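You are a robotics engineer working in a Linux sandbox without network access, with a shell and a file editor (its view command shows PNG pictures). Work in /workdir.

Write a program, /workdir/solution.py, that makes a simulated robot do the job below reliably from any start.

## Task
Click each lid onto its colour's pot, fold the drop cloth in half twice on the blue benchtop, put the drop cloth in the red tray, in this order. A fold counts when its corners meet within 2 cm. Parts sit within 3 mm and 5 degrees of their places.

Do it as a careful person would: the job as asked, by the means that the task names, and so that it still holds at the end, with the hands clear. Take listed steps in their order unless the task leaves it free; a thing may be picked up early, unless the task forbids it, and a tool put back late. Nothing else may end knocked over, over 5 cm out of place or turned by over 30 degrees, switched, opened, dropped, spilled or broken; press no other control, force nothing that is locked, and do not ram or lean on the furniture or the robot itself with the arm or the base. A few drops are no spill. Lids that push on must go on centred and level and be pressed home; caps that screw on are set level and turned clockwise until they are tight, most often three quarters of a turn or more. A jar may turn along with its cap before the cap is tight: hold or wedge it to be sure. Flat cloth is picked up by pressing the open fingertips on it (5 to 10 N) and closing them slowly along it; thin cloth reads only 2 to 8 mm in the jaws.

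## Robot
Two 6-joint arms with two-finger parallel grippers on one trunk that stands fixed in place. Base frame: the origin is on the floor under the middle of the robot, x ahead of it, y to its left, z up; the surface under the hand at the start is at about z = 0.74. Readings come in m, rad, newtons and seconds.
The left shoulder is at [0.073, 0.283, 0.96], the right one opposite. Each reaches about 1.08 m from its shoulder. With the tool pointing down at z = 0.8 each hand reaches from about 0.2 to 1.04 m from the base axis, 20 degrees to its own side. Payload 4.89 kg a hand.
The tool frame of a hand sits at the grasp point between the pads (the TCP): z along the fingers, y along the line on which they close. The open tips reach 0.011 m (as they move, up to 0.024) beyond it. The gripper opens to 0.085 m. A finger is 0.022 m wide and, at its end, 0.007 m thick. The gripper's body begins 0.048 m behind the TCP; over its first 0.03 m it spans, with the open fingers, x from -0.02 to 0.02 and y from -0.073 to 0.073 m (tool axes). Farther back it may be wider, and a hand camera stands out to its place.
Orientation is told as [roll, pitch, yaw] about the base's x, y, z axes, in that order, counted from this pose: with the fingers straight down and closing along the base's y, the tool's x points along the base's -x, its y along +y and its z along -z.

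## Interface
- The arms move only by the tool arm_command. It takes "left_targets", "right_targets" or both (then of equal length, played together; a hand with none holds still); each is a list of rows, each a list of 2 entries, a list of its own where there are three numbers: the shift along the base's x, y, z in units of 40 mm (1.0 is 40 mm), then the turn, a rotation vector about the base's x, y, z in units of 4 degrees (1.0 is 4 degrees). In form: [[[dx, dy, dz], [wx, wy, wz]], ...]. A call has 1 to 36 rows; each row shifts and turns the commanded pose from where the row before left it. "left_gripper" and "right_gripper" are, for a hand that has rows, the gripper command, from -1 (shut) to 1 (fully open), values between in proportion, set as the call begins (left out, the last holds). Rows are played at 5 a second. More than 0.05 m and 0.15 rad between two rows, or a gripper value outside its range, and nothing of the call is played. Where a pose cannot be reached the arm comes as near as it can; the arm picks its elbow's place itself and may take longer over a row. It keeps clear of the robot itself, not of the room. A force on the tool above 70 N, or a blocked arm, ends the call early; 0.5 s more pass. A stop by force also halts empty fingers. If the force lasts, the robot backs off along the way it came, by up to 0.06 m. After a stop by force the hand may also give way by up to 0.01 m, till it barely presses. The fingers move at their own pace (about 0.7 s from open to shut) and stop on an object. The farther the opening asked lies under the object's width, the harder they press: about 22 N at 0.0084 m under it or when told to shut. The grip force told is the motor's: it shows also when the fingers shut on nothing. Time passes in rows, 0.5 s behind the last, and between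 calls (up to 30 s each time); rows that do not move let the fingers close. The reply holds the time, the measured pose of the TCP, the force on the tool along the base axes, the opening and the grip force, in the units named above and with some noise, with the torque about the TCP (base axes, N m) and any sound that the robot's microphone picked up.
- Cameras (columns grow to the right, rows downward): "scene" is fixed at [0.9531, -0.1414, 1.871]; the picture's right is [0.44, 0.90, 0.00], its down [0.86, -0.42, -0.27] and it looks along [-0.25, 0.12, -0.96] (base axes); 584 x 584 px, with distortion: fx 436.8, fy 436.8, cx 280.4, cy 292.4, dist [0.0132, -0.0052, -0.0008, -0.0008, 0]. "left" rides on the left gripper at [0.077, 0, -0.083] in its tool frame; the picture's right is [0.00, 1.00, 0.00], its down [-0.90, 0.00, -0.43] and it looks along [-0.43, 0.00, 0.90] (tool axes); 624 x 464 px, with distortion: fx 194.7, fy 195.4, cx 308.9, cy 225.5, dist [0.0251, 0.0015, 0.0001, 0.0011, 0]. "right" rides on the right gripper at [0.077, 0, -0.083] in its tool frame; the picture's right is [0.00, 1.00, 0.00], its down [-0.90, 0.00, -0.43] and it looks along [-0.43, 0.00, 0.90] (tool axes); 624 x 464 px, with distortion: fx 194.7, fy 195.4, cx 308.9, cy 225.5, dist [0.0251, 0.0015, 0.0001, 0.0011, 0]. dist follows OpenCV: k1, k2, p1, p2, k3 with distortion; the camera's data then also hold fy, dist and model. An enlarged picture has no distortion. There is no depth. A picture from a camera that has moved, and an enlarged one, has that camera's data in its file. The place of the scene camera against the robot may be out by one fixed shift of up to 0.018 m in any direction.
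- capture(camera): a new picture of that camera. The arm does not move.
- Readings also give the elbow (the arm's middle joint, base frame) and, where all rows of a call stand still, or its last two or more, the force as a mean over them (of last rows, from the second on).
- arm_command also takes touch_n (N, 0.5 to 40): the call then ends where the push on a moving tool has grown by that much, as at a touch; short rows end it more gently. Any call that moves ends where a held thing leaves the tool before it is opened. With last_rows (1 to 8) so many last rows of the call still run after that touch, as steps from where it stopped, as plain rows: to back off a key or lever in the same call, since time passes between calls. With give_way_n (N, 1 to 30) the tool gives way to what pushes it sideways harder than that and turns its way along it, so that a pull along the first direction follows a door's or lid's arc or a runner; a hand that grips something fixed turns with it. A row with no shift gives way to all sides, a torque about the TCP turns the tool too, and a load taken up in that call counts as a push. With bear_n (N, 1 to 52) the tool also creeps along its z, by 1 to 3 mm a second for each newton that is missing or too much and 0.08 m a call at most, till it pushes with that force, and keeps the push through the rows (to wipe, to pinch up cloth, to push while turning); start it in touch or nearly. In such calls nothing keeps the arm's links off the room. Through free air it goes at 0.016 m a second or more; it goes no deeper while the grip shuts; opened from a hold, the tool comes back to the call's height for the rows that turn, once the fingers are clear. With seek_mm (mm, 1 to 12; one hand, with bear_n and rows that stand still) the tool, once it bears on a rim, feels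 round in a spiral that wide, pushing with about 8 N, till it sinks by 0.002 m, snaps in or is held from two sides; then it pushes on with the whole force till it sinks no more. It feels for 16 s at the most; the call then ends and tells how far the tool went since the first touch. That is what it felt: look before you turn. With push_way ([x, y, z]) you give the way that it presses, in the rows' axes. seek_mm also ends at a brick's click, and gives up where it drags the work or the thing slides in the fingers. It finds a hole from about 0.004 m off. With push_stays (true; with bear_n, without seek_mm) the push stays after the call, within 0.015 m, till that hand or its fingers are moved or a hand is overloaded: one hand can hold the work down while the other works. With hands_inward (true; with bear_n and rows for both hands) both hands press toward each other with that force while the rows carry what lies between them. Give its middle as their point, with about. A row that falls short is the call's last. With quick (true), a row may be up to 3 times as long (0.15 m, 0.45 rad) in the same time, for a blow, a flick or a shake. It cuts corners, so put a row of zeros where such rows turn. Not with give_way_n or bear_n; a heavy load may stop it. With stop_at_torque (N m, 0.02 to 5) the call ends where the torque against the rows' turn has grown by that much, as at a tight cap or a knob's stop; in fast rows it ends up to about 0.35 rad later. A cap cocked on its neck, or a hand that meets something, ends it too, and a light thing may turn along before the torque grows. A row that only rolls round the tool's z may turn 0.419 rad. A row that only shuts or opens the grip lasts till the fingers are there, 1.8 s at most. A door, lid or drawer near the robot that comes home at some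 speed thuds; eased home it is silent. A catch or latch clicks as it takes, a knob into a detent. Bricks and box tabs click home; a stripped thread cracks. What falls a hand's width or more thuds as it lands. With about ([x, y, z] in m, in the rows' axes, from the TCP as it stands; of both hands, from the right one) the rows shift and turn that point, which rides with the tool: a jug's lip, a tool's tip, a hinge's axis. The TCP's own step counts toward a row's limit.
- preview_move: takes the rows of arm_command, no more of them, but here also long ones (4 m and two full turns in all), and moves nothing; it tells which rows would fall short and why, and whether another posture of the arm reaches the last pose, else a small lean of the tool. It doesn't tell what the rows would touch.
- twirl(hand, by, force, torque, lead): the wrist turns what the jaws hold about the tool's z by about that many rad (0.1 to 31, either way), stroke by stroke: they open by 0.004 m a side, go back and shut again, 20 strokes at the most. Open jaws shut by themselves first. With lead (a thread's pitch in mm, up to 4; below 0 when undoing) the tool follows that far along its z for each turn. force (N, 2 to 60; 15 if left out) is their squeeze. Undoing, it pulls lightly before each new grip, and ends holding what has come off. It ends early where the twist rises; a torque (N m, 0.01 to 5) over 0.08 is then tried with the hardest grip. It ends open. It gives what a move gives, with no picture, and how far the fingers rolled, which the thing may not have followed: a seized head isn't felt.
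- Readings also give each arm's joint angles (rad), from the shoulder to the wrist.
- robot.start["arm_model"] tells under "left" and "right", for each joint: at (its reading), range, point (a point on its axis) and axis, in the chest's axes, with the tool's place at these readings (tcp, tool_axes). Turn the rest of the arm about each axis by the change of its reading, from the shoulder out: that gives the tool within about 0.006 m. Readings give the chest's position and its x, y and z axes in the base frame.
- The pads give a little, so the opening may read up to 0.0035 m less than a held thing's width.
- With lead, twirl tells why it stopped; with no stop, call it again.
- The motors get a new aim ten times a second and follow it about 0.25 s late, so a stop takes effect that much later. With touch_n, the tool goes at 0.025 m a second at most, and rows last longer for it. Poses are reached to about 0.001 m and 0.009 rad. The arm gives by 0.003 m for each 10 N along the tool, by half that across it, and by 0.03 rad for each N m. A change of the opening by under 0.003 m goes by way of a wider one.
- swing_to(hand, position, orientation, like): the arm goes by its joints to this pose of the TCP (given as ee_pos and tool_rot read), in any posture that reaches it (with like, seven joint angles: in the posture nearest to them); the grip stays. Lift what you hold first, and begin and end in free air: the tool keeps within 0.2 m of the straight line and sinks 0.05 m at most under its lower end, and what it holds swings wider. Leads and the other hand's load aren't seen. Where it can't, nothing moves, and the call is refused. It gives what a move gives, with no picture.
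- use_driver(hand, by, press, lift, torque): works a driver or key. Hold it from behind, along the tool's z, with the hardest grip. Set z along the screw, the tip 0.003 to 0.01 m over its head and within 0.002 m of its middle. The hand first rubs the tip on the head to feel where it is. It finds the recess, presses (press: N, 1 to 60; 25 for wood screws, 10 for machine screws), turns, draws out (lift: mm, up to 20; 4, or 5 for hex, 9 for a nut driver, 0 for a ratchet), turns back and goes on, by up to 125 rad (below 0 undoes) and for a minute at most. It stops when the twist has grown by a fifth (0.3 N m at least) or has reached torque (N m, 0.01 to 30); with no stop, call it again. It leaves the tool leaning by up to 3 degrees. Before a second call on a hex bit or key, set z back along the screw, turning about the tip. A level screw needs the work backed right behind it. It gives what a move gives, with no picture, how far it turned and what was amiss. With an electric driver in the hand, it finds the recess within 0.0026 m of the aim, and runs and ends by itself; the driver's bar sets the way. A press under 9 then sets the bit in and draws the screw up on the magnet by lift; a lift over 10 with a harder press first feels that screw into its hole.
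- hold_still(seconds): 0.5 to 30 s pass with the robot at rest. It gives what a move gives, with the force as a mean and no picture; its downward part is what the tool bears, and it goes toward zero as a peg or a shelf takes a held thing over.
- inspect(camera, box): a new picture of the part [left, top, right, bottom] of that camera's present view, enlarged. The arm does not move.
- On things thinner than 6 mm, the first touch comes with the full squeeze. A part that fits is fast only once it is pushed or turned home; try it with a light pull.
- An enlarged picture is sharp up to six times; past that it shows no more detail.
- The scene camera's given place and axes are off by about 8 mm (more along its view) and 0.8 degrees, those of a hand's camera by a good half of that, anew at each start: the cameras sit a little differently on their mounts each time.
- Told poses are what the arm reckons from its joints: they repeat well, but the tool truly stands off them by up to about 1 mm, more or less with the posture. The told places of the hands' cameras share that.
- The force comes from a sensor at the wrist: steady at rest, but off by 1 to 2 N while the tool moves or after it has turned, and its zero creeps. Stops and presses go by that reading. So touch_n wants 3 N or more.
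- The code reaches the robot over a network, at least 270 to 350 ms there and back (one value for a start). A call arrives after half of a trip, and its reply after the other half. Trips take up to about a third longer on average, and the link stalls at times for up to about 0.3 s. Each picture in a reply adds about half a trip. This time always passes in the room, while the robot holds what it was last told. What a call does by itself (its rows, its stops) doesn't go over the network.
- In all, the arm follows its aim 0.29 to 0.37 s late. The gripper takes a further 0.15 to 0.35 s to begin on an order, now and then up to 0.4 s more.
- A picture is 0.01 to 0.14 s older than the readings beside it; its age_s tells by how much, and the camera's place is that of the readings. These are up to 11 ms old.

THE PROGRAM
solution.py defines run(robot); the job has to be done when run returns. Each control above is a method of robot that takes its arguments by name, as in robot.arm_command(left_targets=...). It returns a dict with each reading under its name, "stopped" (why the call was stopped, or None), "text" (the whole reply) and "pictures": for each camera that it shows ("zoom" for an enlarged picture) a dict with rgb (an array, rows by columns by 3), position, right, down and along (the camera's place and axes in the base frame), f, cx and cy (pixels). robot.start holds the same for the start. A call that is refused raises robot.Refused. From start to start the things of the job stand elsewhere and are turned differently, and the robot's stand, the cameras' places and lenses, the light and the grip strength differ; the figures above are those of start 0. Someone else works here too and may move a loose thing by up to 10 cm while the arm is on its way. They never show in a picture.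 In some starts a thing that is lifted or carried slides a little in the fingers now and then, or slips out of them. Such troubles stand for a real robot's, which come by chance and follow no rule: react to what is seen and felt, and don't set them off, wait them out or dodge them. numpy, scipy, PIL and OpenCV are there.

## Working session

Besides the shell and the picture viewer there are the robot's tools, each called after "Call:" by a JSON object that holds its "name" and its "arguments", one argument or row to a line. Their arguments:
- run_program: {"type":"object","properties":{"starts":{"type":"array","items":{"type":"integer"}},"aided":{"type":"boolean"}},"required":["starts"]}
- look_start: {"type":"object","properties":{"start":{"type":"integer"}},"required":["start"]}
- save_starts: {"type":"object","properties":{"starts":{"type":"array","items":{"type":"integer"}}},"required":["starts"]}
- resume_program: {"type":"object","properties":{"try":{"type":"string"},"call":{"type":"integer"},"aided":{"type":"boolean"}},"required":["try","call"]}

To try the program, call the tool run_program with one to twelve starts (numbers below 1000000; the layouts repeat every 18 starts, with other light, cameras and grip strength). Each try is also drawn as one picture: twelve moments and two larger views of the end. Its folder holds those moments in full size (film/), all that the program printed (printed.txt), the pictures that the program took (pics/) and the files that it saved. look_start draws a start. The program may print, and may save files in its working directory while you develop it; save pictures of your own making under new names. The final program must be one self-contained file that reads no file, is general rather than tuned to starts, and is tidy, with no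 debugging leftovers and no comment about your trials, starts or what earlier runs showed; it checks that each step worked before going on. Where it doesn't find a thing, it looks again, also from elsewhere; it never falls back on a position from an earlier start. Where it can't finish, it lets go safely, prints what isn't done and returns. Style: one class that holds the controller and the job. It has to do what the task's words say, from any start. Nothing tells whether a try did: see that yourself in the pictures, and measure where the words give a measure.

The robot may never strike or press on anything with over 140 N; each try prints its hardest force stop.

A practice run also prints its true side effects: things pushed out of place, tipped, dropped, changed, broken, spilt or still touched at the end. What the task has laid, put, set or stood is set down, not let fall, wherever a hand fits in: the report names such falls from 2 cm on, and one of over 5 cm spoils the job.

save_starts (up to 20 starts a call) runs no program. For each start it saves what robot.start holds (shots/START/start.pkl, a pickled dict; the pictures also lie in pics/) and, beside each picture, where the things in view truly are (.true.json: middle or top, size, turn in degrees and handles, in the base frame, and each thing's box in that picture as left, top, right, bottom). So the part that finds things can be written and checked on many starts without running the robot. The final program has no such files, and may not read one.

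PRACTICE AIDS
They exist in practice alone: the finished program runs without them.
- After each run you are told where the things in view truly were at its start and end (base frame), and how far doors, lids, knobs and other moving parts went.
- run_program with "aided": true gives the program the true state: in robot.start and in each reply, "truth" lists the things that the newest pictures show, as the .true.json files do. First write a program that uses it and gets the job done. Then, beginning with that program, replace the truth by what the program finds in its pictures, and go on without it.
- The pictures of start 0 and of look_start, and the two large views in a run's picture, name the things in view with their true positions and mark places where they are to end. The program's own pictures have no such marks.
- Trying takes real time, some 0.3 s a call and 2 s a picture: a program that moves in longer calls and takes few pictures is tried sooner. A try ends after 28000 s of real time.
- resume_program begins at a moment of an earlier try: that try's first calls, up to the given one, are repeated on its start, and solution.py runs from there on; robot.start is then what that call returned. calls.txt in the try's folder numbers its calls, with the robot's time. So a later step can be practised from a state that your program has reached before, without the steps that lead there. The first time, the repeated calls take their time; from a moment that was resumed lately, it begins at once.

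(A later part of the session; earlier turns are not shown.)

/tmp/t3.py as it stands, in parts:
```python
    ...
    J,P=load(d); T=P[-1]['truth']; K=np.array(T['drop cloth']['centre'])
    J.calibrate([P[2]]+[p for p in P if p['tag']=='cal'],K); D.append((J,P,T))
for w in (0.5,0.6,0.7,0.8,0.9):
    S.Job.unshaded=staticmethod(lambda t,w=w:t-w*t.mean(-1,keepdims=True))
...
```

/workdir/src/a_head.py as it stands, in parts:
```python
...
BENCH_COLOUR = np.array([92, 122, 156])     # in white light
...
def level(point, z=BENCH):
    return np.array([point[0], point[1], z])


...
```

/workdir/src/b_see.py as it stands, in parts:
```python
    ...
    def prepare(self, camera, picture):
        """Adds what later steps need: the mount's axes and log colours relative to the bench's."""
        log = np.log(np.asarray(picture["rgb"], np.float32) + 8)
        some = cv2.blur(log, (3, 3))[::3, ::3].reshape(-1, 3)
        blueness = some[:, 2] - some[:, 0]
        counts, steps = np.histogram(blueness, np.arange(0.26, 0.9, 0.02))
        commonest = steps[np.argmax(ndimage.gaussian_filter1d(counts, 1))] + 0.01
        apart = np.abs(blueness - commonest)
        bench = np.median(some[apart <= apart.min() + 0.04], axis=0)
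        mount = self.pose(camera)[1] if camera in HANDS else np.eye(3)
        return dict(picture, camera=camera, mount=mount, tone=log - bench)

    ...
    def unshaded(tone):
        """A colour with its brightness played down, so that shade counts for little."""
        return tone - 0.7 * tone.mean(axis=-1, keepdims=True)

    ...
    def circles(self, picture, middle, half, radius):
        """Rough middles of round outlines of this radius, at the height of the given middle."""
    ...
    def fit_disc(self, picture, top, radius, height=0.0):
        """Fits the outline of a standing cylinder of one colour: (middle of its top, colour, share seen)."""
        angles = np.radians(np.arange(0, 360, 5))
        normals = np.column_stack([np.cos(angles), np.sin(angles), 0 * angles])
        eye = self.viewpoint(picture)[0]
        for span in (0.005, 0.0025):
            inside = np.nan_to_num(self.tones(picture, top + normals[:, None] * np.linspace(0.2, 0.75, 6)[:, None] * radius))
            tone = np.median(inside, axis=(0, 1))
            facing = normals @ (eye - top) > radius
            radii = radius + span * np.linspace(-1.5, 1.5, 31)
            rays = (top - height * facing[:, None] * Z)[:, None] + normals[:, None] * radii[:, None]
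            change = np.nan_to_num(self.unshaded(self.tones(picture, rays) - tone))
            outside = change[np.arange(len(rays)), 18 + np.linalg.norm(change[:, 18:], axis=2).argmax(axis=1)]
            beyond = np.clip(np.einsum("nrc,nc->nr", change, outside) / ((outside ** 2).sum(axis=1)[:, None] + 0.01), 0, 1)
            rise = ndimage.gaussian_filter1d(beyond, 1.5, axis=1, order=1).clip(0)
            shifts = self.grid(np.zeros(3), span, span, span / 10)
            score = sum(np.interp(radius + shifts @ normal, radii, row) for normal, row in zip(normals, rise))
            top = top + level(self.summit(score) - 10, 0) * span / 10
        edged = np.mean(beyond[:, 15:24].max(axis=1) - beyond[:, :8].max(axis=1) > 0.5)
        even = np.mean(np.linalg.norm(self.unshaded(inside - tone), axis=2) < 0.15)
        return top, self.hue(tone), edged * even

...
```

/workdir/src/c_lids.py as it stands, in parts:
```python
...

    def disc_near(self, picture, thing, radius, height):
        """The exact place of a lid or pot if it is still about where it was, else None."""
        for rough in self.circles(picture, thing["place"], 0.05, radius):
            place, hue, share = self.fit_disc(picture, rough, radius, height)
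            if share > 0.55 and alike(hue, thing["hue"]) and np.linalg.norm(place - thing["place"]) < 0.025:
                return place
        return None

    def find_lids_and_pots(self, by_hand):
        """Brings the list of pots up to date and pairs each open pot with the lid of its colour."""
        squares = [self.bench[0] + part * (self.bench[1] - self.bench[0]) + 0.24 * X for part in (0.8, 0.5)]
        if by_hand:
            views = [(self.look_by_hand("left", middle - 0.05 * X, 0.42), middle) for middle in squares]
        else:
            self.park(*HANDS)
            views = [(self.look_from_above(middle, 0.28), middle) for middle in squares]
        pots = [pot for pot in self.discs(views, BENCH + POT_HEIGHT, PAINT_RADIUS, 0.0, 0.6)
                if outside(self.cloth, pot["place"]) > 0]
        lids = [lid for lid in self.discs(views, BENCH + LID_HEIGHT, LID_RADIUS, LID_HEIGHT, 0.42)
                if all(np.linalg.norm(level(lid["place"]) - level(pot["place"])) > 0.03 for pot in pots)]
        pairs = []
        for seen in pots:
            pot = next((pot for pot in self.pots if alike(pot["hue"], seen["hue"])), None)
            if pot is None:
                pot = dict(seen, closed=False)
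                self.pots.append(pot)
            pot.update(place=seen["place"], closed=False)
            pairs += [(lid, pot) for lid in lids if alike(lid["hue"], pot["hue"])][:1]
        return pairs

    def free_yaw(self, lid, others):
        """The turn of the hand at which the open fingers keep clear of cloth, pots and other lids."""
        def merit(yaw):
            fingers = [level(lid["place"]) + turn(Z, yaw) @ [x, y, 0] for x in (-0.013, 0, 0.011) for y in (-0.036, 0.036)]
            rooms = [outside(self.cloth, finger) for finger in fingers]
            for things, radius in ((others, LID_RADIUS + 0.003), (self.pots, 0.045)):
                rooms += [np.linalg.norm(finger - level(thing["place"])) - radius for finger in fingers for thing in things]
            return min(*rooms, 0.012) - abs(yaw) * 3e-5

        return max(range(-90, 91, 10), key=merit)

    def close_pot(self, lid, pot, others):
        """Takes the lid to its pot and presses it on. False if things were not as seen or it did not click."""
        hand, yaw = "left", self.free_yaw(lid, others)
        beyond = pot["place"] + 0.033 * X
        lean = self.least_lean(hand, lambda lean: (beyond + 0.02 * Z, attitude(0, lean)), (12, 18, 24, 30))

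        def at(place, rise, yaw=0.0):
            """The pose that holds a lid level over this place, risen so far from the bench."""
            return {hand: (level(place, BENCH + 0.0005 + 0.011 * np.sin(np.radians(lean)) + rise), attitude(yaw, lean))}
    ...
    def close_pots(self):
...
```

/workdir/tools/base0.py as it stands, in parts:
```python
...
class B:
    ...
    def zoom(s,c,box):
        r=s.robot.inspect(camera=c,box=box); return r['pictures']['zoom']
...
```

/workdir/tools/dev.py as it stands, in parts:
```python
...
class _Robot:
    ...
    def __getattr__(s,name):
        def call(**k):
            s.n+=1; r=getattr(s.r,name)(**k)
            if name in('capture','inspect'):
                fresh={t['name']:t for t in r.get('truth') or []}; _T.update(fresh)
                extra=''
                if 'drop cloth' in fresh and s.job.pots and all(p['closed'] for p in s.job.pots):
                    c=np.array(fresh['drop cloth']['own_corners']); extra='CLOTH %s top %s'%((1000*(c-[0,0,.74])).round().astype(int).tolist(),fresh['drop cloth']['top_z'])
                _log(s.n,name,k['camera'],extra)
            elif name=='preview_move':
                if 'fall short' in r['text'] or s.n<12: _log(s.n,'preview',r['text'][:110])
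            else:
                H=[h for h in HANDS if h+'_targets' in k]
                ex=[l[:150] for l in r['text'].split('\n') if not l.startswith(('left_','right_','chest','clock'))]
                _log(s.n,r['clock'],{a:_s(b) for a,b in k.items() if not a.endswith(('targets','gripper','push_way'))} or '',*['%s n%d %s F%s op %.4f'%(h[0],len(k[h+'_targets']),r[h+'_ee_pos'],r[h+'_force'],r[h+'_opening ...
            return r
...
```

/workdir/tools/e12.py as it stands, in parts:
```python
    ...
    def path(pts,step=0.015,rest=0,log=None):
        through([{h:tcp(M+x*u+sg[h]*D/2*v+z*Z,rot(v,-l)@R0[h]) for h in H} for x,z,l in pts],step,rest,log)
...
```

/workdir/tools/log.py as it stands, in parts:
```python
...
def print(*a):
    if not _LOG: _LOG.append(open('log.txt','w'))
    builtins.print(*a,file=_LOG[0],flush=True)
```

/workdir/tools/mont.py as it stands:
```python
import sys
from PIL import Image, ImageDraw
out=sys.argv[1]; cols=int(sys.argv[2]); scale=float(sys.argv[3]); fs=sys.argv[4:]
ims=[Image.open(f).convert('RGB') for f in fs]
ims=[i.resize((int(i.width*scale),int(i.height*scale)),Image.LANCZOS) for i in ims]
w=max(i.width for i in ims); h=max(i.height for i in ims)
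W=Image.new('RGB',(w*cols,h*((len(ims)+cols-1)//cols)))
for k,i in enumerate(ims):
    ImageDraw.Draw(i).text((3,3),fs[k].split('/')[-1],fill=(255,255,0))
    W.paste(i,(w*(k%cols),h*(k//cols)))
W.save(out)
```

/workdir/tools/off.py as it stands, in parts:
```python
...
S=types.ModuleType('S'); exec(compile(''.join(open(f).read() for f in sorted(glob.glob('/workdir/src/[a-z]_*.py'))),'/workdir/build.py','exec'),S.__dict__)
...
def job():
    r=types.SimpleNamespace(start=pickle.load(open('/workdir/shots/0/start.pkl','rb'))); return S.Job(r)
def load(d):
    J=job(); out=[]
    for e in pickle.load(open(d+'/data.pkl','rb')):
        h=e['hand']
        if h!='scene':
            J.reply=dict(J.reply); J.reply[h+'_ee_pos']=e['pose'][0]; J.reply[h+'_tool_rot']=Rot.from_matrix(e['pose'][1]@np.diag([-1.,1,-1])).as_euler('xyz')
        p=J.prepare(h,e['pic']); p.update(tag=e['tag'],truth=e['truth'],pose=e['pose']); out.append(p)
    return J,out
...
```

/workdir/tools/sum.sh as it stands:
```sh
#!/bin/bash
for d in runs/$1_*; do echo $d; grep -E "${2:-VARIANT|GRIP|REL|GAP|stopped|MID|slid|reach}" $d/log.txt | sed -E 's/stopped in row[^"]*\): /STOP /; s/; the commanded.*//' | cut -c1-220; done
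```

Call:
{"name": "run_program", "arguments": {
  "starts": [182,184,205,206,216,221],
  "aided": true
}}

```text
start 182: the program ran to its end; ended at 251 s after 136 calls; force stops 0; side effects: none; picture: runs/020_start182/film.png
truly, at the start (base frame, m): red pot lid middle [0.639, 0.242, 0.746], turned -157.0 degrees; orange pot lid middle [0.628, 0.095, 0.746], turned -38.0 degrees; yellow pot lid middle [0.73, 0.422, 0.746], turned 99.0 degrees; green pot lid middle [0.717, 0.207, 0.746], turned -4.0 degrees; blue pot lid middle [0.673, 0.307, 0.746], turned 178.0 degrees; purple pot lid middle [0.757, 0.108, 0.746], turned 43.0 degrees; pink pot lid middle [0.751, 0.289, 0.746], turned -94.0 degrees; black pot lid middle [0.608, 0.177, 0.746], turned 8.0 degrees; drop cloth middle [0.8, -0.178, 0.741], its own corners [[0.637, 0.01, 0.741], [0.665, -0.386, 0.741], [0.961, -0.362, 0.741], [0.934, 0.024, 0.741]], 100% lying open; blue benchtop top [0.935, -0.15, 0.74], turned 0.0 degrees; cloth tray top [0.89, -0.566, 0.744], turned -109.0 degrees
truly, at the end (base frame, m): red pot lid middle [0.834, 0.281, 0.774], turned -154.0 degrees; orange pot lid middle [0.834, 0.221, 0.774], turned -38.0 degrees; yellow pot lid middle [0.833, 0.161, 0.774], turned 99.0 degrees; green pot lid middle [0.833, 0.101, 0.774], turned -4.0 degrees; blue pot lid middle [0.894, 0.281, 0.774], turned 178.0 degrees; purple pot lid middle [0.894, 0.221, 0.774], turned 43.0 degrees; pink pot lid middle [0.893, 0.161, 0.774], turned -95.0 degrees; black pot lid middle [0.893, 0.101, 0.774], turned 7.0 degrees; drop cloth middle [0.8, -0.178, 0.741], its own corners [[0.637, 0.01, 0.741], [0.665, -0.386, 0.741], [0.961, -0.362, 0.741], [0.934, 0.024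, 0.741]], 100% lying open; blue benchtop top [0.935, -0.15, 0.74], turned 0.0 degrees; cloth tray top [0.89, -0.566, 0.744], turned -109.0 degrees

start 184: the program ran to its end; ended at 363 s after 187 calls; force stops 0; side effects: none; picture: runs/020_start184/film.png
truly, at the start (base frame, m): red pot lid middle [0.662, -0.08, 0.746], turned 175.0 degrees; orange pot lid middle [0.764, 0.048, 0.746], turned -22.0 degrees; yellow pot lid middle [0.69, 0.306, 0.746], turned -178.0 degrees; green pot lid middle [0.752, 0.407, 0.746], turned 5.0 degrees; blue pot lid middle [0.789, 0.262, 0.746], turned -117.0 degrees; purple pot lid middle [0.78, 0.122, 0.746], turned -44.0 degrees; pink pot lid middle [0.715, 0.149, 0.746], turned -86.0 degrees; black pot lid middle [0.646, 0.145, 0.746], turned 93.0 degrees; drop cloth middle [0.864, -0.172, 0.741], its own corners [[0.701, 0.016, 0.741], [0.728, -0.38, 0.741], [1.025, -0.356, 0.741], [0.998, 0.031, 0.741]], 100% lying open; blue benchtop top [0.985, -0.15, 0.74], turned 0.0 degrees; cloth tray top [0.792, -0.543, 0.744], turned -86.0 degrees; paint pot set middle [0.915, 0.185, 0.758], turned -90.0 degrees
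truly, at the end (base frame, m): red pot lid middle [0.883, 0.279, 0.774], turned 175.0 degrees; orange pot lid middle [0.883, 0.219, 0.774], turned 54.0 degrees; yellow pot lid middle [0.884, 0.159, 0.774], turned -178.0 degrees; green pot lid middle [0.884, 0.099, 0.774], turned 5.0 degrees; blue pot lid middle [0.943, 0.279, 0.774], turned -117.0 degrees; purple pot lid middle [0.943, 0.219, 0.774], turned -44.0 degrees; pink pot lid middle [0.944, 0.159, 0.774], turned -86.0 degrees; black pot lid middle [0.944, 0.099, 0.774], turned 93.0 degrees; drop cloth middle [0.864, -0.172, 0.741], its own corners [[0.701, 0.016, 0.741], [0.728, -0.38, 0.741], [1.025, -0.356, 0.741], [0.998, 0.031, 0.741]], 100% lying open; blue benchtop top [0.985, -0.15, 0.74], turned 0.0 degrees; cloth tray top [0.792, -0.543, 0.744], turned -86.0 degrees

start 205: the program ran to its end; ended at 495 s after 264 calls; force stops 0; side effects: none; picture: runs/020_start205/film.png
truly, at the start (base frame, m): red pot lid middle [0.851, 0.255, 0.746], turned -33.0 degrees; orange pot lid middle [0.722, 0.448, 0.746], turned -126.0 degrees; yellow pot lid middle [0.737, 0.597, 0.746], turned -170.0 degrees; green pot lid middle [0.84, 0.377, 0.746], turned 168.0 degrees; blue pot lid middle [0.778, 0.25, 0.746], turned -9.0 degrees; purple pot lid middle [0.713, 0.27, 0.746], turned 172.0 degrees; pink pot lid middle [0.854, 0.442, 0.746], turned -5.0 degrees; black pot lid middle [0.805, 0.559, 0.746], turned -32.0 degrees; drop cloth middle [0.882, 0.008, 0.741], its own corners [[0.717, 0.194, 0.741], [0.749, -0.202, 0.741], [1.045, -0.174, 0.741], [1.013, 0.212, 0.741]], 100% lying open; blue benchtop top [1.035, 0.05, 0.74], turned 0.0 degrees; cloth tray top [0.92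, -0.372, 0.744], turned -107.0 degrees; paint pot set middle [0.965, 0.385, 0.758], turned -90.0 degrees
truly, at the end (base frame, m): red pot lid middle [0.851, 0.255, 0.746], turned -33.0 degrees; orange pot lid middle [0.721, 0.451, 0.746], turned -126.0 degrees; yellow pot lid middle [0.936, 0.356, 0.774], turned -170.0 degrees; green pot lid middle [0.936, 0.296, 0.774], turned 169.0 degrees; blue pot lid middle [0.995, 0.476, 0.774], turned -9.0 degrees; purple pot lid middle [0.995, 0.416, 0.774], turned 172.0 degrees; pink pot lid middle [0.996, 0.356, 0.774], turned -35.0 degrees; black pot lid middle [0.996, 0.296, 0.774], turned -31.0 degrees; drop cloth middle [0.882, 0.008, 0.741], its own corners [[0.717, 0.194, 0.741], [0.749, -0.202, 0.741], [1.045, -0.174, 0.741], [1.013, 0.212, 0.741]], 100% lying open; blue benchtop top [1.035, 0.05, 0.74], turned 0.0 degrees; cloth tray top [0.92, -0.372, 0.744], turned -107.0 degrees; paint pot set middle [0.966, 0.386, 0.758], turned -90.0 degrees
crashed

start 206: the program ran to its end; ended at 245 s after 135 calls; force stops 0; side effects: none; picture: runs/020_start206/film.png
truly, at the start (base frame, m): red pot lid middle [0.75, 0.335, 0.746], turned 8.0 degrees; orange pot lid middle [0.667, 0.346, 0.746], turned 110.0 degrees; yellow pot lid middle [0.639, 0.487, 0.746], turned -50.0 degrees; green pot lid middle [0.744, 0.454, 0.746], turned 30.0 degrees; blue pot lid middle [0.719, 0.536, 0.746], turned 115.0 degrees; purple pot lid middle [0.684, 0.255, 0.746], turned 57.0 degrees; pink pot lid middle [0.924, 0.596, 0.746], turned 174.0 degrees; black pot lid middle [0.599, 0.23, 0.746], turned 4.0 degrees; drop cloth middle [0.764, 0.006, 0.741], its own corners [[0.602, 0.194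, 0.741], [0.628, -0.202, 0.741], [0.925, -0.178, 0.741], [0.898, 0.208, 0.741]], 100% lying open; blue benchtop top [0.935, 0.05, 0.74], turned 0.0 degrees; cloth tray top [0.785, -0.374, 0.744], turned -104.0 degrees; paint pot set middle [0.865, 0.385, 0.758], turned -90.0 degrees
truly, at the end (base frame, m): red pot lid middle [0.835, 0.477, 0.774], turned 8.0 degrees; orange pot lid middle [0.836, 0.417, 0.774], turned 110.0 degrees; yellow pot lid middle [0.836, 0.357, 0.774], turned -51.0 degrees; green pot lid middle [0.836, 0.297, 0.774], turned 29.0 degrees; blue pot lid middle [0.895, 0.477, 0.774], turned 115.0 degrees; purple pot lid middle [0.896, 0.417, 0.774], turned 57.0 degrees; pink pot lid middle [0.896, 0.357, 0.774], turned 174.0 degrees; black pot lid middle [0.896, 0.297, 0.774], turned 43.0 degrees; drop cloth middle [0.764, 0.006, 0.741], its own corners [[0.602, 0.194, 0.741], [0.628, -0.202, 0.741], [0.925, -0.178, 0.741], [0.898, 0.208, 0.741]], 100% lying open; blue benchtop top [0.935, 0.05, 0.74], turned 0.0 degrees; cloth tray top [0.785, -0.374, 0.744], turned -104.0 degrees

start 216: the program ran to its end; ended at 345 s after 187 calls; force stops 0; side effects: none; picture: runs/020_start216/film.png
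truly, at the start (base frame, m): red pot lid middle [0.819, 0.471, 0.746], turned -1.0 degrees; orange pot lid middle [0.697, 0.293, 0.746], turned 41.0 degrees; yellow pot lid middle [0.697, 0.366, 0.746], turned -90.0 degrees; green pot lid middle [0.643, 0.457, 0.746], turned 13.0 degrees; blue pot lid middle [0.675, 0.161, 0.746], turned -11.0 degrees; purple pot lid middle [0.75, 0.219, 0.746], turned -176.0 degrees; pink pot lid middle [0.603, 0.186, 0.746], turned -2.0 degrees; black pot lid middle [0.613, 0.299, 0.746], turned 55.0 degrees; drop cloth middle [0.773, -0.071, 0.741], its own corners [[0.633, 0.135, 0.741], [0.614, -0.262, 0.741], [0.911, -0.273, 0.741], [0.93, 0.115, 0.741]], 100% lying open; blue benchtop top [0.935, -0.05, 0.74], turned 0.0 degrees; cloth tray top [0.765, -0.428, 0.744], turned -79.0 degrees; paint pot set middle [0.865, 0.285, 0.758], turned -90.0 degrees
truly, at the end (base frame, m): red pot lid middle [0.835, 0.373, 0.774], turned -1.0 degrees; orange pot lid middle [0.835, 0.313, 0.774], turned 41.0 degrees; yellow pot lid middle [0.835, 0.253, 0.774], turned -90.0 degrees; green pot lid middle [0.835, 0.193, 0.774], turned 14.0 degrees; blue pot lid middle [0.895, 0.373, 0.774], turned -92.0 degrees; purple pot lid middle [0.895, 0.313, 0.774], turned -176.0 degrees; pink pot lid middle [0.895, 0.253, 0.774], turned -2.0 degrees; black pot lid middle [0.895, 0.193, 0.774], turned 54.0 degrees; drop cloth middle [0.773, -0.071, 0.741], its own corners [[0.633, 0.135, 0.741], [0.614, -0.262, 0.741], [0.911, -0.273, 0.741], [0.93, 0.115, 0.741]], 100% lying open; blue benchtop top [0.935, -0.05, 0.74], turned 0.0 degrees; cloth tray top [0.765, -0.428, 0.744], turned -79.0 degrees

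start 221: the program ran to its end; ended at 337 s after 180 calls; force stops 0; side effects: none; picture: runs/020_start221/film.png
truly, at the start (base frame, m): red pot lid middle [0.696, 0.315, 0.746], turned 10.0 degrees; orange pot lid middle [0.708, 0.169, 0.746], turned -164.0 degrees; yellow pot lid middle [0.767, 0.398, 0.746], turned -180.0 degrees; green pot lid middle [0.868, 0.454, 0.746], turned -116.0 degrees; blue pot lid middle [0.638, 0.214, 0.746], turned -34.0 degrees; purple pot lid middle [0.635, 0.136, 0.746], turned 88.0 degrees; pink pot lid middle [0.643, 0.423, 0.746], turned 16.0 degrees; black pot lid middle [0.629, 0.296, 0.746], turned 21.0 degrees; drop cloth middle [0.819, -0.074, 0.741], its own corners [[0.667, 0.123, 0.741], [0.672, -0.274, 0.741], [0.969, -0.267, 0.741], [0.964, 0.121, 0.741]], 99% lying open; blue benchtop top [0.935, -0.05, 0.74], turned 0.0 degrees; cloth tray top [0.815, -0.475, 0.744], turned -100.0 degrees; paint pot set middle [0.865, 0.285, 0.758], turned -90.0 degrees
truly, at the end (base frame, m): red pot lid middle [0.836, 0.376, 0.774], turned 10.0 degrees; orange pot lid middle [0.836, 0.316, 0.774], turned -164.0 degrees; yellow pot lid middle [0.836, 0.256, 0.774], turned -169.0 degrees; green pot lid middle [0.836, 0.196, 0.774], turned -46.0 degrees; blue pot lid middle [0.896, 0.376, 0.774], turned -34.0 degrees; purple pot lid middle [0.896, 0.316, 0.774], turned 88.0 degrees; pink pot lid middle [0.896, 0.256, 0.774], turned 17.0 degrees; black pot lid middle [0.896, 0.196, 0.774], turned 21.0 degrees; drop cloth middle [0.819, -0.074, 0.741], its own corners [[0.667, 0.123, 0.741], [0.672, -0.274, 0.741], [0.969, -0.267, 0.741], [0.964, 0.121, 0.741]], 99% lying open; blue benchtop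 top [0.935, -0.05, 0.74], turned 0.0 degrees; cloth tray top [0.815, -0.475, 0.744], turned -100.0 degrees
```

```bash
cd /workdir; for s in 182 184 205 206 216 221; do echo "== $s"; grep -E "^=> (disc_near|close_pot|free_yaw|find_lids)|START|END" runs/020_start$s/log.txt | sed -E 's/=> //; s/disc_near \[.*\] ERR/e/; s/disc_near //; s/close_pot //; s/free_yaw/| y/; s/find_lids_and_pots/SURVEY/' | tr '\n' ' '; echo; done; sed -n 1,75p runs/020_start205/log.txt | cut -c1-200
```

```text
== 182
START 23:43:26 SURVEY 8  | y 0  e [0.2, 0.8] e [0.1, 0.6] True  | y 0  e [0.8, 0.7] e [-0.3, 0.9] True  | y 0  e [0.2, 1.5] e [0.7, 0.6] True  | y 0  e [0.7, 1.3] e [-0.2, 1.6] True  | y 0  e [0.6, 0.5] e [-0.3, 0.8] True  | y 0  e [0.4, 1.2] e [0.1, 0.4] True  | y 0  e [0.1, 1.3] e [-0.4, 1.4] True  | y 0  e [1.2, 0.8] e [0.2, 1.3] True  SURVEY 0  close_pots None call 136 23:48:52 END 23:48:52 
== 184
START 23:43:27 SURVEY 8  | y 0  e [0.7, 0.4] e [0.5, -0.8] True  | y 0  e [1.1, 0.6] e [0.5, -0.5] True  | y 0  e [1.5, 0.7] e [1.5, 0.1] True  | y 0  e [0.5, 0.4] e [-0.1, -0.1] True  | y 0  e [0.1, 0.3] e [-0.4, -1.1] True  | y -80  e [0.7, -1.3] None  False  SURVEY 3  | y 0  e [0.7, 0.3] e [-0.2, 0.3] True  | y 0  e [0.9, -0.1] e [-0.4, 0.6] True  | y -80  e [0.4, -0.6] None  False  SURVEY 1  | y -80  e [0.0, -0.8] None  False  SURVEY 1  | y -80  e [0.6, -0.3] e [-0.0, -0.5] True  SURVEY 0  close_pots None call 187 23:50:52 END 23:50:52 
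== 205
START 23:43:26 SURVEY 8  | y 0  e [-1.5, 0.0] e [-0.4, 0.3] True  | y 30  e [-1.0, 1.0] e [-0.4, 0.9] True  | y 0  e [-0.7, 0.5] e [-0.7, 0.6] True  | y 0  e [-0.5, 0.5] e [-1.1, 0.8] True  | y 0  e [0.1, 0.4] e [0.2, -0.1] True  | y 0  e [-1.2, 1.1] None  False  SURVEY 3  | y 0  e [-0.5, 0.1] None  False  SURVEY 3  | y 0  e [-0.8, 0.5] None  False  SURVEY 3  | y 0  e [-0.8, 0.4] e [-0.8, 0.0] True  | y 0  e [-1.0, 0.4] None  False  SURVEY 2  | y 0  e [-0.4, 0.9] None  False  SURVEY 2  | y 0  e [-0.7, 0.2] None  False  SURVEY 2  | y 0  e [-0.5, -0.0] None  False  SURVEY 2  | y 0  e [-1.1, 0.2] None  False  SURVEY 2  | y 0  e [-0.5, 0.4] None  False  SURVEY 4  | y -40  None  False  END 23:53:55 
== 206
START 23:43:24 SURVEY 8  | y 0  e [0.8, 0.1] e [0.2, 0.4] True  | y 0  e [0.9, 0.2] e [0.5, 0.5] True  | y 0  e [1.0, -0.2] e [0.3, 0.9] True  | y -40  e [0.3, 0.7] e [0.5, 0.1] True  | y 0  e [0.3, -0.4] e [0.1, -0.0] True  | y 0  e [0.3, -0.2] e [0.6, 0.2] True  | y 0  e [1.1, -0.5] e [0.5, -0.0] True  | y 0  e [0.8, -0.0] e [0.7, 0.1] True  SURVEY 0  close_pots None call 135 23:48:31 END 23:48:31 
== 216
START 23:43:27 SURVEY 8  | y 0  e [-1.7, -0.1] e [-0.6, 0.7] True  | y 0  e [-0.9, 0.3] e [-1.4, 1.2] True  | y 0  e [-0.5, 1.0] e [-0.9, 0.7] True  | y 80  e [-0.4, 0.6] e [-1.0, 0.6] True  | y 0  e [-0.9, 0.7] e [-0.6, 0.3] True  | y 0  e [-1.2, 0.4] None  False  SURVEY 3  | y 0  e [-0.4, 0.2] None  False  SURVEY 3  | y 0  e [-0.7, -0.1] None  False  SURVEY 3  | y 0  e [-1.1, 0.1] e [-0.6, 0.9] True  | y 0  e [-1.3, 0.8] e [-1.2, 0.7] True  | y 0  e [-1.2, 0.2] e [-1.1, 0.7] True  SURVEY 0  close_pots None call 187 23:50:21 END 23:50:21 
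== 221
START 23:43:27 SURVEY 8  | y 0  e [0.0, 0.7] e [-0.3, -0.3] True  | y 0  e [0.7, 0.9] e [-0.6, 0.2] True  | y 0  e [-0.2, 1.0] e [0.6, -0.1] True  | y 0  e [0.1, 0.7] e [0.6, 0.7] True  | y -70  e [0.9, -0.8] e [-0.0, -0.4] True  | y 0  e [-0.3, 0.4] False  SURVEY 3  | y -10  e [0.4, 0.3] None  False  SURVEY 3  | y -10  e [-0.0, 1.0] None  False  SURVEY 3  | y -10  e [-0.2, 0.7] e [-0.6, 0.1] True  | y 0  e [0.2, 0.2] e [-0.6, -0.1] True  | y 0  e [0.1, 0.6] e [0.1, -0.3] True  SURVEY 0  close_pots None call 180 23:50:26 END 23:50:26 
START 23:43:26
1 3.6  l n14 [0.4207, 0.5504, 1.023] F[-0.6, 0.5, 0.7] op 0.0852 r n14 [0.4202, -0.5497, 1.0239] F[-0.1, -0.2, 0.3] op 0.0852 left joints allow a turn about the tool's z of: [2.269, -3.665] right join
2 capture scene 
=> find_bench [[0.66, -0.664], [0.66, 0.732], [1.38, 0.732], [1.38, -0.664]] 
3 capture scene 
=> find_cloth [[0.7372, -0.2119], [0.7056, 0.1791], [0.9999, 0.1986], [1.0338, -0.1842]] 
4 inspect scene 
5 preview every row is in reach
6 12.1  l n20 [0.8494, 0.0653, 0.9274] F[2.5, 3.6, 0.0] op 0.0000 left joints allow a turn about the tool's z of: [4.189, -1.745] 
7 inspect left 
8 preview every row is in reach
9 16.5  l n12 [0.8831, 0.0601, 0.8341] F[0.3, 0.0, 0.5] op 0.0000 left joints allow a turn about the tool's z of: [3.142, -2.967] 
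10 inspect left 
11 preview every row is in reach
12 20.9  l n12 [0.8493, 0.0658, 0.9281] F[-2.2, -2.9, -0.6] op 0.0000 left joints allow a turn about the tool's z of: [1.92, -4.014] 
13 inspect left 
14 26.5  l n20 [0.4203, 0.5504, 1.0236] F[0.4, 0.1, -0.8] op 0.0000 left joints allow a turn about the tool's z of: [2.269, -3.665] 
16 33.1  r n20 [0.8495, -0.0743, 0.9281] F[-1.4, -1.8, -0.1] op 0.0000 right joints allow a turn about the tool's z of: [1.745, -4.189] 
17 inspect right 
19 37.5  r n12 [0.8831, -0.0684, 0.8346] F[-0.3, -0.7, 0.3] op 0.0000 right joints allow a turn about the tool's z of: [2.967, -3.142] 
20 inspect right 
22 41.9  r n12 [0.8498, -0.0737, 0.9288] F[0.9, 0.9, 0.5] op 0.0000 right joints allow a turn about the tool's z of: [4.014, -1.92] 
23 inspect right 
24 47.4  r n20 [0.4205, -0.5496, 1.0243] F[-0.1, 0.1, -0.2] op 0.0000 right joints allow a turn about the tool's z of: [3.665, -2.269] 
=> fit_mounts True 
25 capture scene 
=> find_bench [[0.6792, -0.6574], [0.6654, 0.7507], [1.3889, 0.7578], [1.4028, -0.6503]] 
=> find_tray [[0.7608, -0.4332], [0.8201, -0.2358], [1.0881, -0.3162], [1.0289, -0.5137]] 
26 capture scene 
=> find_cloth [[0.7515, -0.2027], [0.7163, 0.1902], [1.0118, 0.2129], [1.0494, -0.1727]] 
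=> survey None call 26 23:44:23
27 inspect scene 
28 inspect scene 
=> find_lids_and_pots 8 
=> free_yaw 0 
29 preview left hand would fall short: row 1 (row 1: joint 3 at its end (1 is at the shoulder); short by 0.01 m and 0.0 r
31 56.4  l n14 [0.7922, 0.5594, 0.8221] F[0.1, 0.5, 0.4] op 0.0544 left joints allow a turn about the tool's z of: [2.618, -3.316] 
32 inspect left 
=> disc_near [0.8035, 0.559, 0.752] ERR [-1.5, 0.0]
33 58.3  l n2 [0.7964, 0.5601, 0.7961] F[-0.5, 1.1, 0.3] op 0.0544 left joints allow a turn about the tool's z of: [2.618, -3.316] 
34 61.0 {'touch_n': 8} l n8 [0.7961, 0.5602, 0.7664] F[1.0, -1.4, 0.3] op 0.0544 left joints allow a turn about the tool's z of: [2.618, -3.316] 
35 62.6  l n1 [0.7961, 0.5602, 0.7665] F[1.1, -1.7, 0.4] op 0.0396 left joints allow a turn about the tool's z of: [2.618, -3.316] 
36 66.6  l n15 [1.0185, 0.2974, 0.8119] F[0.9, -0.4, 0.2] op 0.0396 left joints allow a turn about the tool's z of: [2.967, -2.967] 
37 inspect left 
=> disc_near [0.9946, 0.2953, 0.7763] ERR [-0.4, 0.3]
38 68.8  l n3 [0.9875, 0.2961, 0.8109] F[0.8, -0.3, -0.2] op 0.0396 left joints allow a turn about the tool's z of: [2.967, -2.967] 
39 72.0 {'touch_n': 4} l n13 [0.9885, 0.2963, 0.7958] F[-0.1, -0.9, 1.1] op 0.0396 left joints allow a turn about the tool's z of: [2.967, -2.967] stopped in row 11 (left hand): the force on the tool 
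40 74.8 {'touch_n': 15} l n9 [0.9873, 0.2958, 0.7944] F[1.0, -0.1, 1.3] op 0.0396 left joints allow a turn about the tool's z of: [2.967, -2.967] heard: snap stopped in row 9 (left hand): the force on
41 76.5  l n1 [0.9873, 0.2958, 0.7944] F[0.5, 0.5, 0.6] op 0.0488 left joints allow a turn about the tool's z of: [2.967, -2.967] 
42 77.9  l n2 [0.9879, 0.2958, 0.8296] F[1.1, 0.9, 0.0] op 0.0488 left joints allow a turn about the tool's z of: [2.967, -2.967] 
=> close_pot True 
=> free_yaw 30 
43 preview left hand would fall short: row 1 (row 1: joint 3 at its end (1 is at the shoulder); short by 0.003 m and 0.0 
45 81.6  l n9 [0.8422, 0.4393, 0.823] F[1.0, 1.5, -0.5] op 0.0536 left joints allow a turn about the tool's z of: [3.316, -2.618] 
46 inspect left 
=> disc_near [0.853, 0.443, 0.752] ERR [-1.0, 1.0]
47 83.6  l n2 [0.8473, 0.4386, 0.7969] F[1.4, 2.2, 0.1] op 0.0536 left joints allow a turn about the tool's z of: [3.316, -2.618] 
48 86.2 {'touch_n': 8} l n8 [0.8475, 0.4387, 0.7673] F[-0.6, 1.1, -0.5] op 0.0536 left joints allow a turn about the tool's z of: [3.316, -2.618] 
49 88.0  l n1 [0.8476, 0.4388, 0.7674] F[-0.4, 0.8, -0.3] op 0.0400 left joints allow a turn about the tool's z of: [3.316, -2.618] 
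50 91.0  l n10 [1.0169, 0.3559, 0.8134] F[-1.0, -0.5, -0.4] op 0.0400 left joints allow a turn about the tool's z of: [2.967, -3.142] 
51 inspect left 
=> disc_near [0.9946, 0.3559, 0.7763] ERR [-0.4, 0.9]
52 93.2  l n3 [0.9873, 0.356, 0.8125] F[-2.0, -1.0, 0.4] op 0.0400 left joints allow a turn about the tool's z of: [2.967, -3.142] 
53 96.5 {'touch_n': 4} l n13 [0.9878, 0.3556, 0.7966] F[0.6, -0.7, 0.8] op 0.0400 left joints allow a turn about the tool's z of: [2.967, -3.142] stopped in row 12 (left hand): the force on the tool c
54 99.5 {'touch_n': 15} l n10 [0.9876, 0.3558, 0.7955] F[-0.5, 0.7, 13.6] op 0.0400 left joints allow a turn about the tool's z of: [2.967, -3.142] heard: snap 
55 102.1  l n1 [0.9876, 0.3558, 0.7955] F[0.5, 0.4, 0.1] op 0.0488 left joints allow a turn about the tool's z of: [2.967, -3.142] 
56 103.6  l n2 [0.987, 0.3552, 0.8213] F[-0.1, -0.1, -0.6] op 0.0488 left joints allow a turn about the tool's z of: [2.967, -3.142] 
=> close_pot True 
=> free_yaw 0 
58 107.2  l n11 [0.7, 0.2691, 0.8226] F[0.0, -0.3, 0.1] op 0.0540 left joints allow a turn about the tool's z of: [2.967, -2.967] 
59 inspect left 
=> disc_near [0.7123, 0.2705, 0.752] ERR [-0.7, 0.5]
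60 109.1  l n2 [0.7071, 0.2701, 0.797] F[0.4, -0.2, 0.3] op 0.0540 left joints allow a turn about the tool's z of: [2.967, -2.967] 
61 111.7 {'touch_n': 8} l n8 [0.707, 0.2699, 0.7664] F[-0.7, 0.0, 0.0] op 0.0540 left joints allow a turn about the tool's z of: [2.967, -2.967] 
62 113.3  l n1 [0.707, 0.27, 0.7664] F[-0.7, 0.1, 0.3] op 0.0396 left joints allow a turn about the tool's z of: [2.967, -2.967] 
```

```bash
cd /workdir; sed -i "s/startswith(('left_','right_','chest','clock'))/startswith(('left_','right_','chest','clock','left joints','right joints'))/" tools/dev.py; fs=""; for s in 184 205 216; do n=$(grep -B1 "disc_near None" runs/020_start$s/log.txt | head -1 | cut -d' ' -f1); echo $s $n; ls runs/020_start$s/pics/*.png | xargs -n1 basename | tr '\n' ' ' | cut -c1-520; echo; done; awk '/close_pot False/{exit} {a[NR]=$0} END{for(i=NR-9;i<NR;i++)print a[i]}' runs/020_start221/log.txt | sed -E 's/left joints allow[^]]*\]//' | cut -c1-250
```

```text
184 105
000_left.png 000_right.png 000_scene.png 002_scene.png 003_scene.png 004_zoom.png 009_zoom.png 013_zoom.png 018_zoom.png 024_zoom.png 027_zoom.png 031_zoom.png 034_scene.png 035_scene.png 036_zoom.png 037_zoom.png 041_zoom.png 047_zoom.png 058_zoom.png 064_zoom.png 076_zoom.png 082_zoom.png 092_zoom.png 099_zoom.png 108_zoom.png 115_zoom.png 124_zoom.png 130_zoom.png 139_zoom.png 140_zoom.png 143_zoom.png 149_zoom.png 158_zoom.png 164_zoom.png 173_zoom.png 179_zoom.png 187_zoom.png 188_zoom.png 191_zoom.png 197_zoo

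205 103
000_left.png 000_right.png 000_scene.png 002_scene.png 003_scene.png 004_zoom.png 008_zoom.png 011_zoom.png 015_zoom.png 021_zoom.png 024_zoom.png 028_zoom.png 031_scene.png 032_scene.png 033_zoom.png 034_zoom.png 039_zoom.png 045_zoom.png 057_zoom.png 063_zoom.png 074_zoom.png 080_zoom.png 090_zoom.png 097_zoom.png 106_zoom.png 112_zoom.png 122_zoom.png 128_zoom.png 136_zoom.png 137_zoom.png 141_zoom.png 146_zoom.png 155_zoom.png 156_zoom.png 159_zoom.png 165_zoom.png 174_zoom.png 177_zoom.png 180_zoom.png 186_zoo

216 101
000_left.png 000_right.png 000_scene.png 002_scene.png 003_scene.png 004_zoom.png 008_zoom.png 011_zoom.png 015_zoom.png 021_zoom.png 024_zoom.png 028_zoom.png 031_scene.png 032_scene.png 033_zoom.png 034_zoom.png 038_zoom.png 044_zoom.png 055_zoom.png 061_zoom.png 072_zoom.png 078_zoom.png 088_zoom.png 094_zoom.png 104_zoom.png 110_zoom.png 120_zoom.png 125_zoom.png 134_zoom.png 135_zoom.png 138_zoom.png 144_zoom.png 152_zoom.png 153_zoom.png 158_zoom.png 164_zoom.png 173_zoom.png 176_zoom.png 179_zoom.png 185_zoo

=> close_pot True 
=> free_yaw 0 
95 181.9  l n9 [0.758, 0.4012, 0.8235] F[0.6, -0.2, -0.4] op 0.0544  
96 inspect left 
=> disc_near [0.7667, 0.3984, 0.752] ERR [-0.3, 0.4]
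97 183.9  l n2 [0.7618, 0.398, 0.7974] F[0.2, -0.1, 0.3] op 0.0544  
98 186.5 {'touch_n': 8} l n8 [0.7617, 0.3981, 0.7685] F[-0.6, -0.4, 2.1] op 0.0544  
99 188.3  l n1 [0.7617, 0.3981, 0.7673] F[-0.5, -0.7, -0.3] op 0.0245  
100 189.9  l n1 [0.7618, 0.398, 0.7674] F[-0.2, 0.0, -0.3] op 0.0544  
```

```bash
cd /workdir; python3 tools/mont.py /tmp/m.png 3 0.8 runs/020_start184/pics/130_zoom.png runs/020_start205/pics/128_zoom.png runs/020_start216/pics/125_zoom.png $(ls runs/020_start221/pics/*zoom.png | sed -n '20,23p' | sed -n '1p;2p;4p')
```

```text
(no output)
```

View /tmp/m.png

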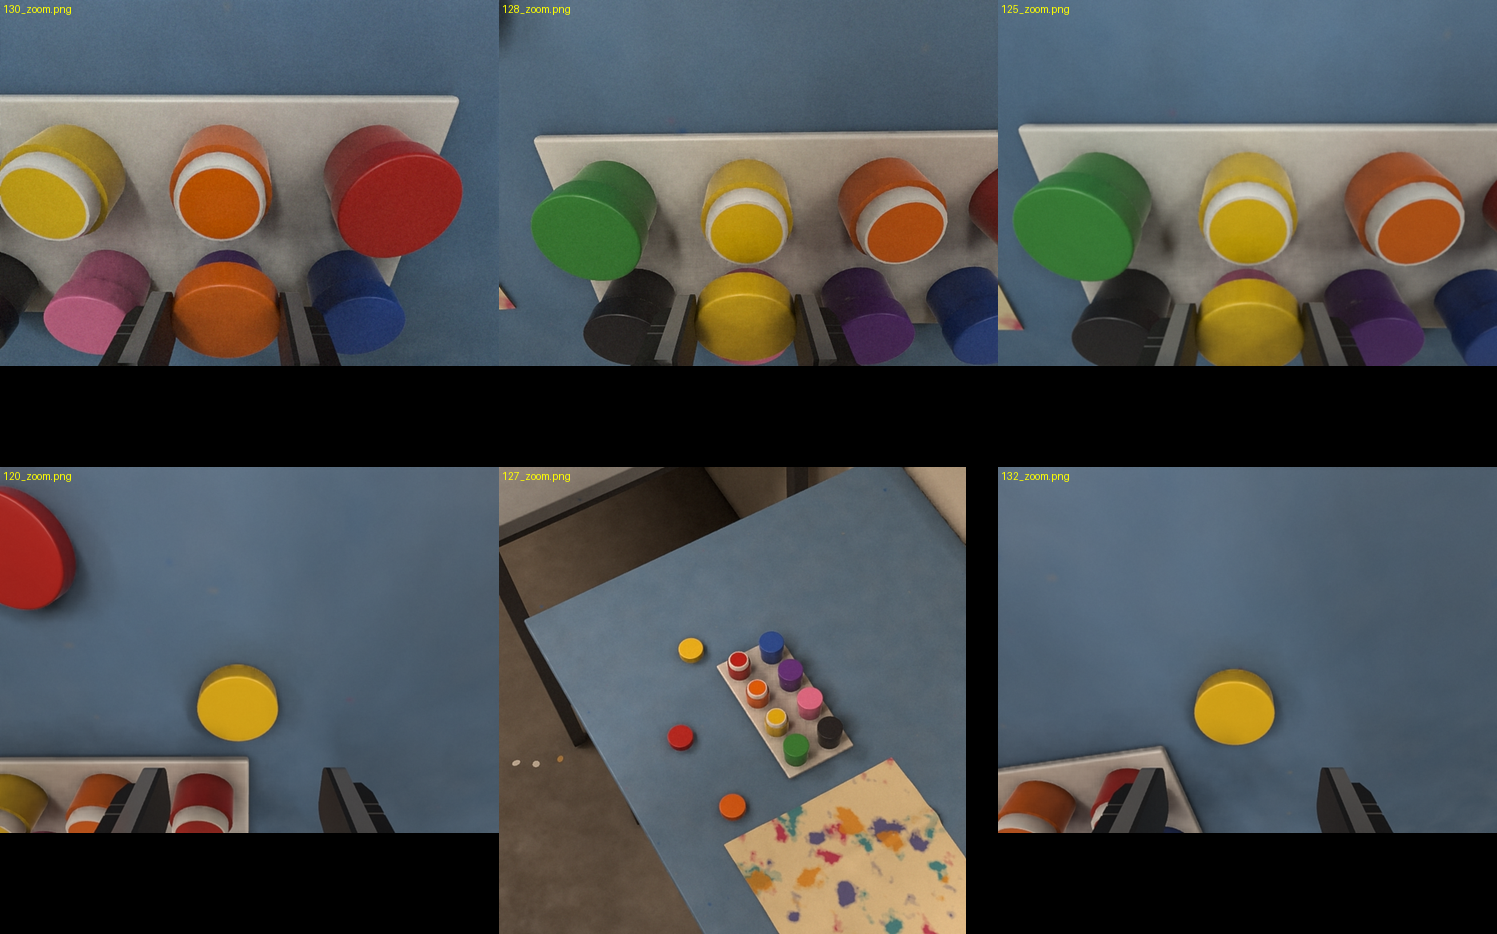

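```bash
cd /workdir; cat runs/020_start184/pics/130_zoom.json; cat >> tools/off.py <<'E'
import json,os
AX=np.array([[0,1,0],[-0.9018,0,-0.4321],[-0.4321,0,0.9018]])
def runjob(d,stage='survey'):
    J=job(); J.__dict__.update(pickle.load(open(f'{d}/{stage}.pkl','rb'))); return J
def pic(J,f,cam):
    p={k:np.array(v) if isinstance(v,list) else v for k,v in json.load(open(f[:-3]+'json')).items()}; p['rgb']=cv2.imread(f)[...,::-1]
    p=J.prepare(cam,p)
    if cam!='scene': p['mount']=np.array([p['right'],p['down'],p['along']]).T@AX
    return p
E
cat > /tmp/t.py <<'E'
from tools.off import *
for s,n,g in((184,130,[.884,.219]),(205,128,[.936,.356]),(216,125,[.835,.254])):
    d=f'runs/020_start{s}'; J=runjob(d); p=pic(J,f'{d}/pics/{n}_zoom.png','left'); g=S.level(g,.7763)
    for c in J.circles(p,g,.05,S.PAINT_RADIUS): print(s,c-g,J.fit_disc(p,c,S.PAINT_RADIUS))
    print('  direct',J.fit_disc(p,g,S.PAINT_RADIUS))
E
./py /tmp/t.py
```

```text
{"position": [0.8223, 0.22, 0.8789], "right": [-0.004, 1.0, -0.0006], "down": [0.7911, 0.0035, 0.6117], "along": [0.6117, 0.002, -0.7911], "f": 404.8, "cx": 306.5, "cy": 317.0, "age_s": 0.052}184 [0. 0. 0.] (array([0.8832, 0.2183, 0.7763]), array([ 0.732 , -0.0526, -0.6793]), np.float64(0.5462962962962963))
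184 [-0.015 -0.045  0.   ] (array([0.8696, 0.1744, 0.7763]), array([ 0.5057,  0.3024, -0.808 ]), np.float64(0.2391975308641975))
184 [-0.0135  0.0465  0.    ] (array([0.869 , 0.2667, 0.7763]), array([ 0.8159, -0.4341, -0.3818]), np.float64(0.18438143004115223))
  direct (array([0.8832, 0.2183, 0.7763]), array([ 0.732 , -0.0526, -0.6793]), np.float64(0.5462962962962963))
205 [0. 0. 0.] (array([0.9349, 0.3558, 0.7763]), array([ 0.5077,  0.3   , -0.8076]), np.float64(0.375))
205 [-0.0195  0.045   0.    ] (array([0.9174, 0.4017, 0.7763]), array([ 0.7675, -0.1426, -0.6249]), np.float64(0.29314557613168724))
  direct (array([0.9349, 0.3558, 0.7763]), array([ 0.5077,  0.3   , -0.8076]), np.float64(0.375))
216 [-0.0015  0.      0.    ] (array([0.8338, 0.2538, 0.7763]), array([ 0.5103,  0.2968, -0.8071]), np.float64(0.5393518518518519))
216 [-0.018   0.0435  0.    ] (array([0.818 , 0.2986, 0.7763]), array([ 0.771 , -0.1527, -0.6183]), np.float64(0.3179012345679012))
216 [0.0285 0.045  0.    ] (array([0.8635, 0.2989, 0.7763]), array([-0.0216, -0.3248,  0.3464]), np.float64(0.6061921296296297))
216 [-0.0165 -0.045   0.    ] (array([0.818 , 0.2084, 0.7763]), array([-0.4831,  0.7923, -0.3091]), np.float64(0.4236111111111111))
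  direct (array([0.8338, 0.2538, 0.7763]), array([ 0.5101,  0.297 , -0.8072]), np.float64(0.5393518518518519))
```

```bash
cd /workdir; python3 - <<'E'
s=open('src/b_see.py').read()
s=s.replace("even = np.mean(np.linalg.norm(self.unshaded(inside - tone), axis=2) < 0.15)","even = np.mean(np.linalg.norm((np.exp(inside) - np.exp(tone)) * BENCH_COLOUR, axis=2) < 25)")
s=s.replace('log = np.log(np.asarray(picture["rgb"], np.float32) + 8)','log = np.log(cv2.GaussianBlur(np.asarray(picture["rgb"], np.float32), (0, 0), 0.6) + 8)')
open('src/b_see.py','w').write(s)
E
sed -i 's/J.calibrate/J.fit_mounts/; s/for w in (0.5,0.6,0.7,0.8,0.9)/for w in (0.7,)/' /tmp/t3.py; ./py /tmp/t3.py
cat > /tmp/t4.py <<'E'
from tools.off import *
for d in sorted(glob.glob(f'runs/{sys.argv[1]}*')):
    J=runjob(d,'close_pots' if os.path.exists(d+'/close_pots.pkl') else 'survey'); L=[];Q=[];H=[]
    for f in sorted(glob.glob(d+'/pics/*zoom.png')):
        if abs(json.load(open(f[:-3]+'json'))['f']-404.8)>6: continue
        p=pic(J,f,'left'); tip=p['position']+p['mount']@(S.TIP*S.Z-S.CAMERA)
        if tip[2]>0.7955: g=S.level(tip,.752); a=(.02,.012); o=L
        else: g=S.level(tip-.033*S.X,.7763); a=(S.PAINT_RADIUS,0); o=Q
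        F=[x for x in (J.fit_disc(p,c,*a) for c in J.circles(p,g,.05,a[0])) if np.linalg.norm(x[0]-g)<.025]
        o.append(round(float(max([x[2] for x in F]+[0])),2))
        if F and J.pots: H.append(min(np.linalg.norm(F[0][1]-q['hue']) for q in J.pots))
    print(d[-3:],sorted(L)[:4],sorted(Q)[:4],np.round(max(H+[0]),2))
E
./py /tmp/t4.py 020; tail -32 runs/020_start205/log.txt | sed -E 's/left joints allow[^]]*\]//' | cut -c1-200
```

```text
0.7 {'red': 1.0, 'orange': 1.0, 'yellow': 0.94, 'green': 0.76, 'blue': 0.6, 'purple': 0.59, 'pink': 0.83, 'black': 0.82, 'bad': 0.37} [ 0.01 -0.23] [0.68 0.7 ] 2.1 {'lid blue': 0.97, 'lid red': 0.88, 'lid black': 0.92}
182 [0.99, 0.99, 0.99, 1.0] [0.87, 1.0, 1.0, 1.0] 0.05
184 [0.94, 0.94, 0.95, 0.95] [0.81, 0.99, 1.0, 1.0] 0.06
205 [0.0, 0.88, 0.89, 0.9] [0.87, 0.96, 0.96, 0.97] 0
206 [0.96, 1.0, 1.0, 1.0] [0.98, 0.98, 1.0, 1.0] 0.04
216 [0.75, 0.96, 0.97, 0.99] [0.94, 0.96, 0.97, 0.98] 0.03
221 [0.96, 0.99, 1.0, 1.0] [0.89, 0.94, 0.95, 0.98] 0.07
252 475.0  l n10 [0.7147, 0.4507, 0.7918] F[-0.3, 0.1, 0.0] op 0.0396  
253 477.9 {'touch_n': 4} l n9 [0.7148, 0.4505, 0.7661] F[0.1, -1.3, 1.9] op 0.0396  
254 479.4  l n1 [0.7149, 0.4505, 0.7661] F[0.2, -1.0, 1.2] op 0.0492  
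255 480.8  l n2 [0.7152, 0.4507, 0.8015] F[0.7, -0.4, 0.1] op 0.0492  
=> close_pot False 
257 484.2  l n10 [0.8071, 0.4695, 1.0695] F[0.2, -0.3, 0.4] op 0.0000  
258 inspect left 
260 488.9  l n14 [0.811, 0.0468, 1.0695] F[0.6, -1.0, 0.6] op 0.0000  
261 inspect left 
=> find_lids_and_pots 4 
=> free_yaw -40 
263 494.6  l n13 [1.0146, 0.2872, 0.8224] F[-1.1, -2.2, 0.5] op 0.0540  
264 inspect left 
=> disc_near None 
=> close_pot False 
Traceback (most recent call last):
  File "solution.py", line 598, in run
    try: _main(J)
         ~~~~~^^^
  File "solution.py", line 601, in _main
    def _main(J): J.run()
                  ~~~~~^^
  File "solution.py", line 542, in run
    self.close_pots()
    ~~~~~~~~~~~~~~~^^
  File "solution.py", line 585, in g
    out=f(self,*a,**k); note=''
  File "solution.py", line 536, in close_pots
    raise RuntimeError("a lid or its pot was not found, or the lid would not click on")
RuntimeError: a lid or its pot was not found, or the lid would not click on

END 23:53:55
```

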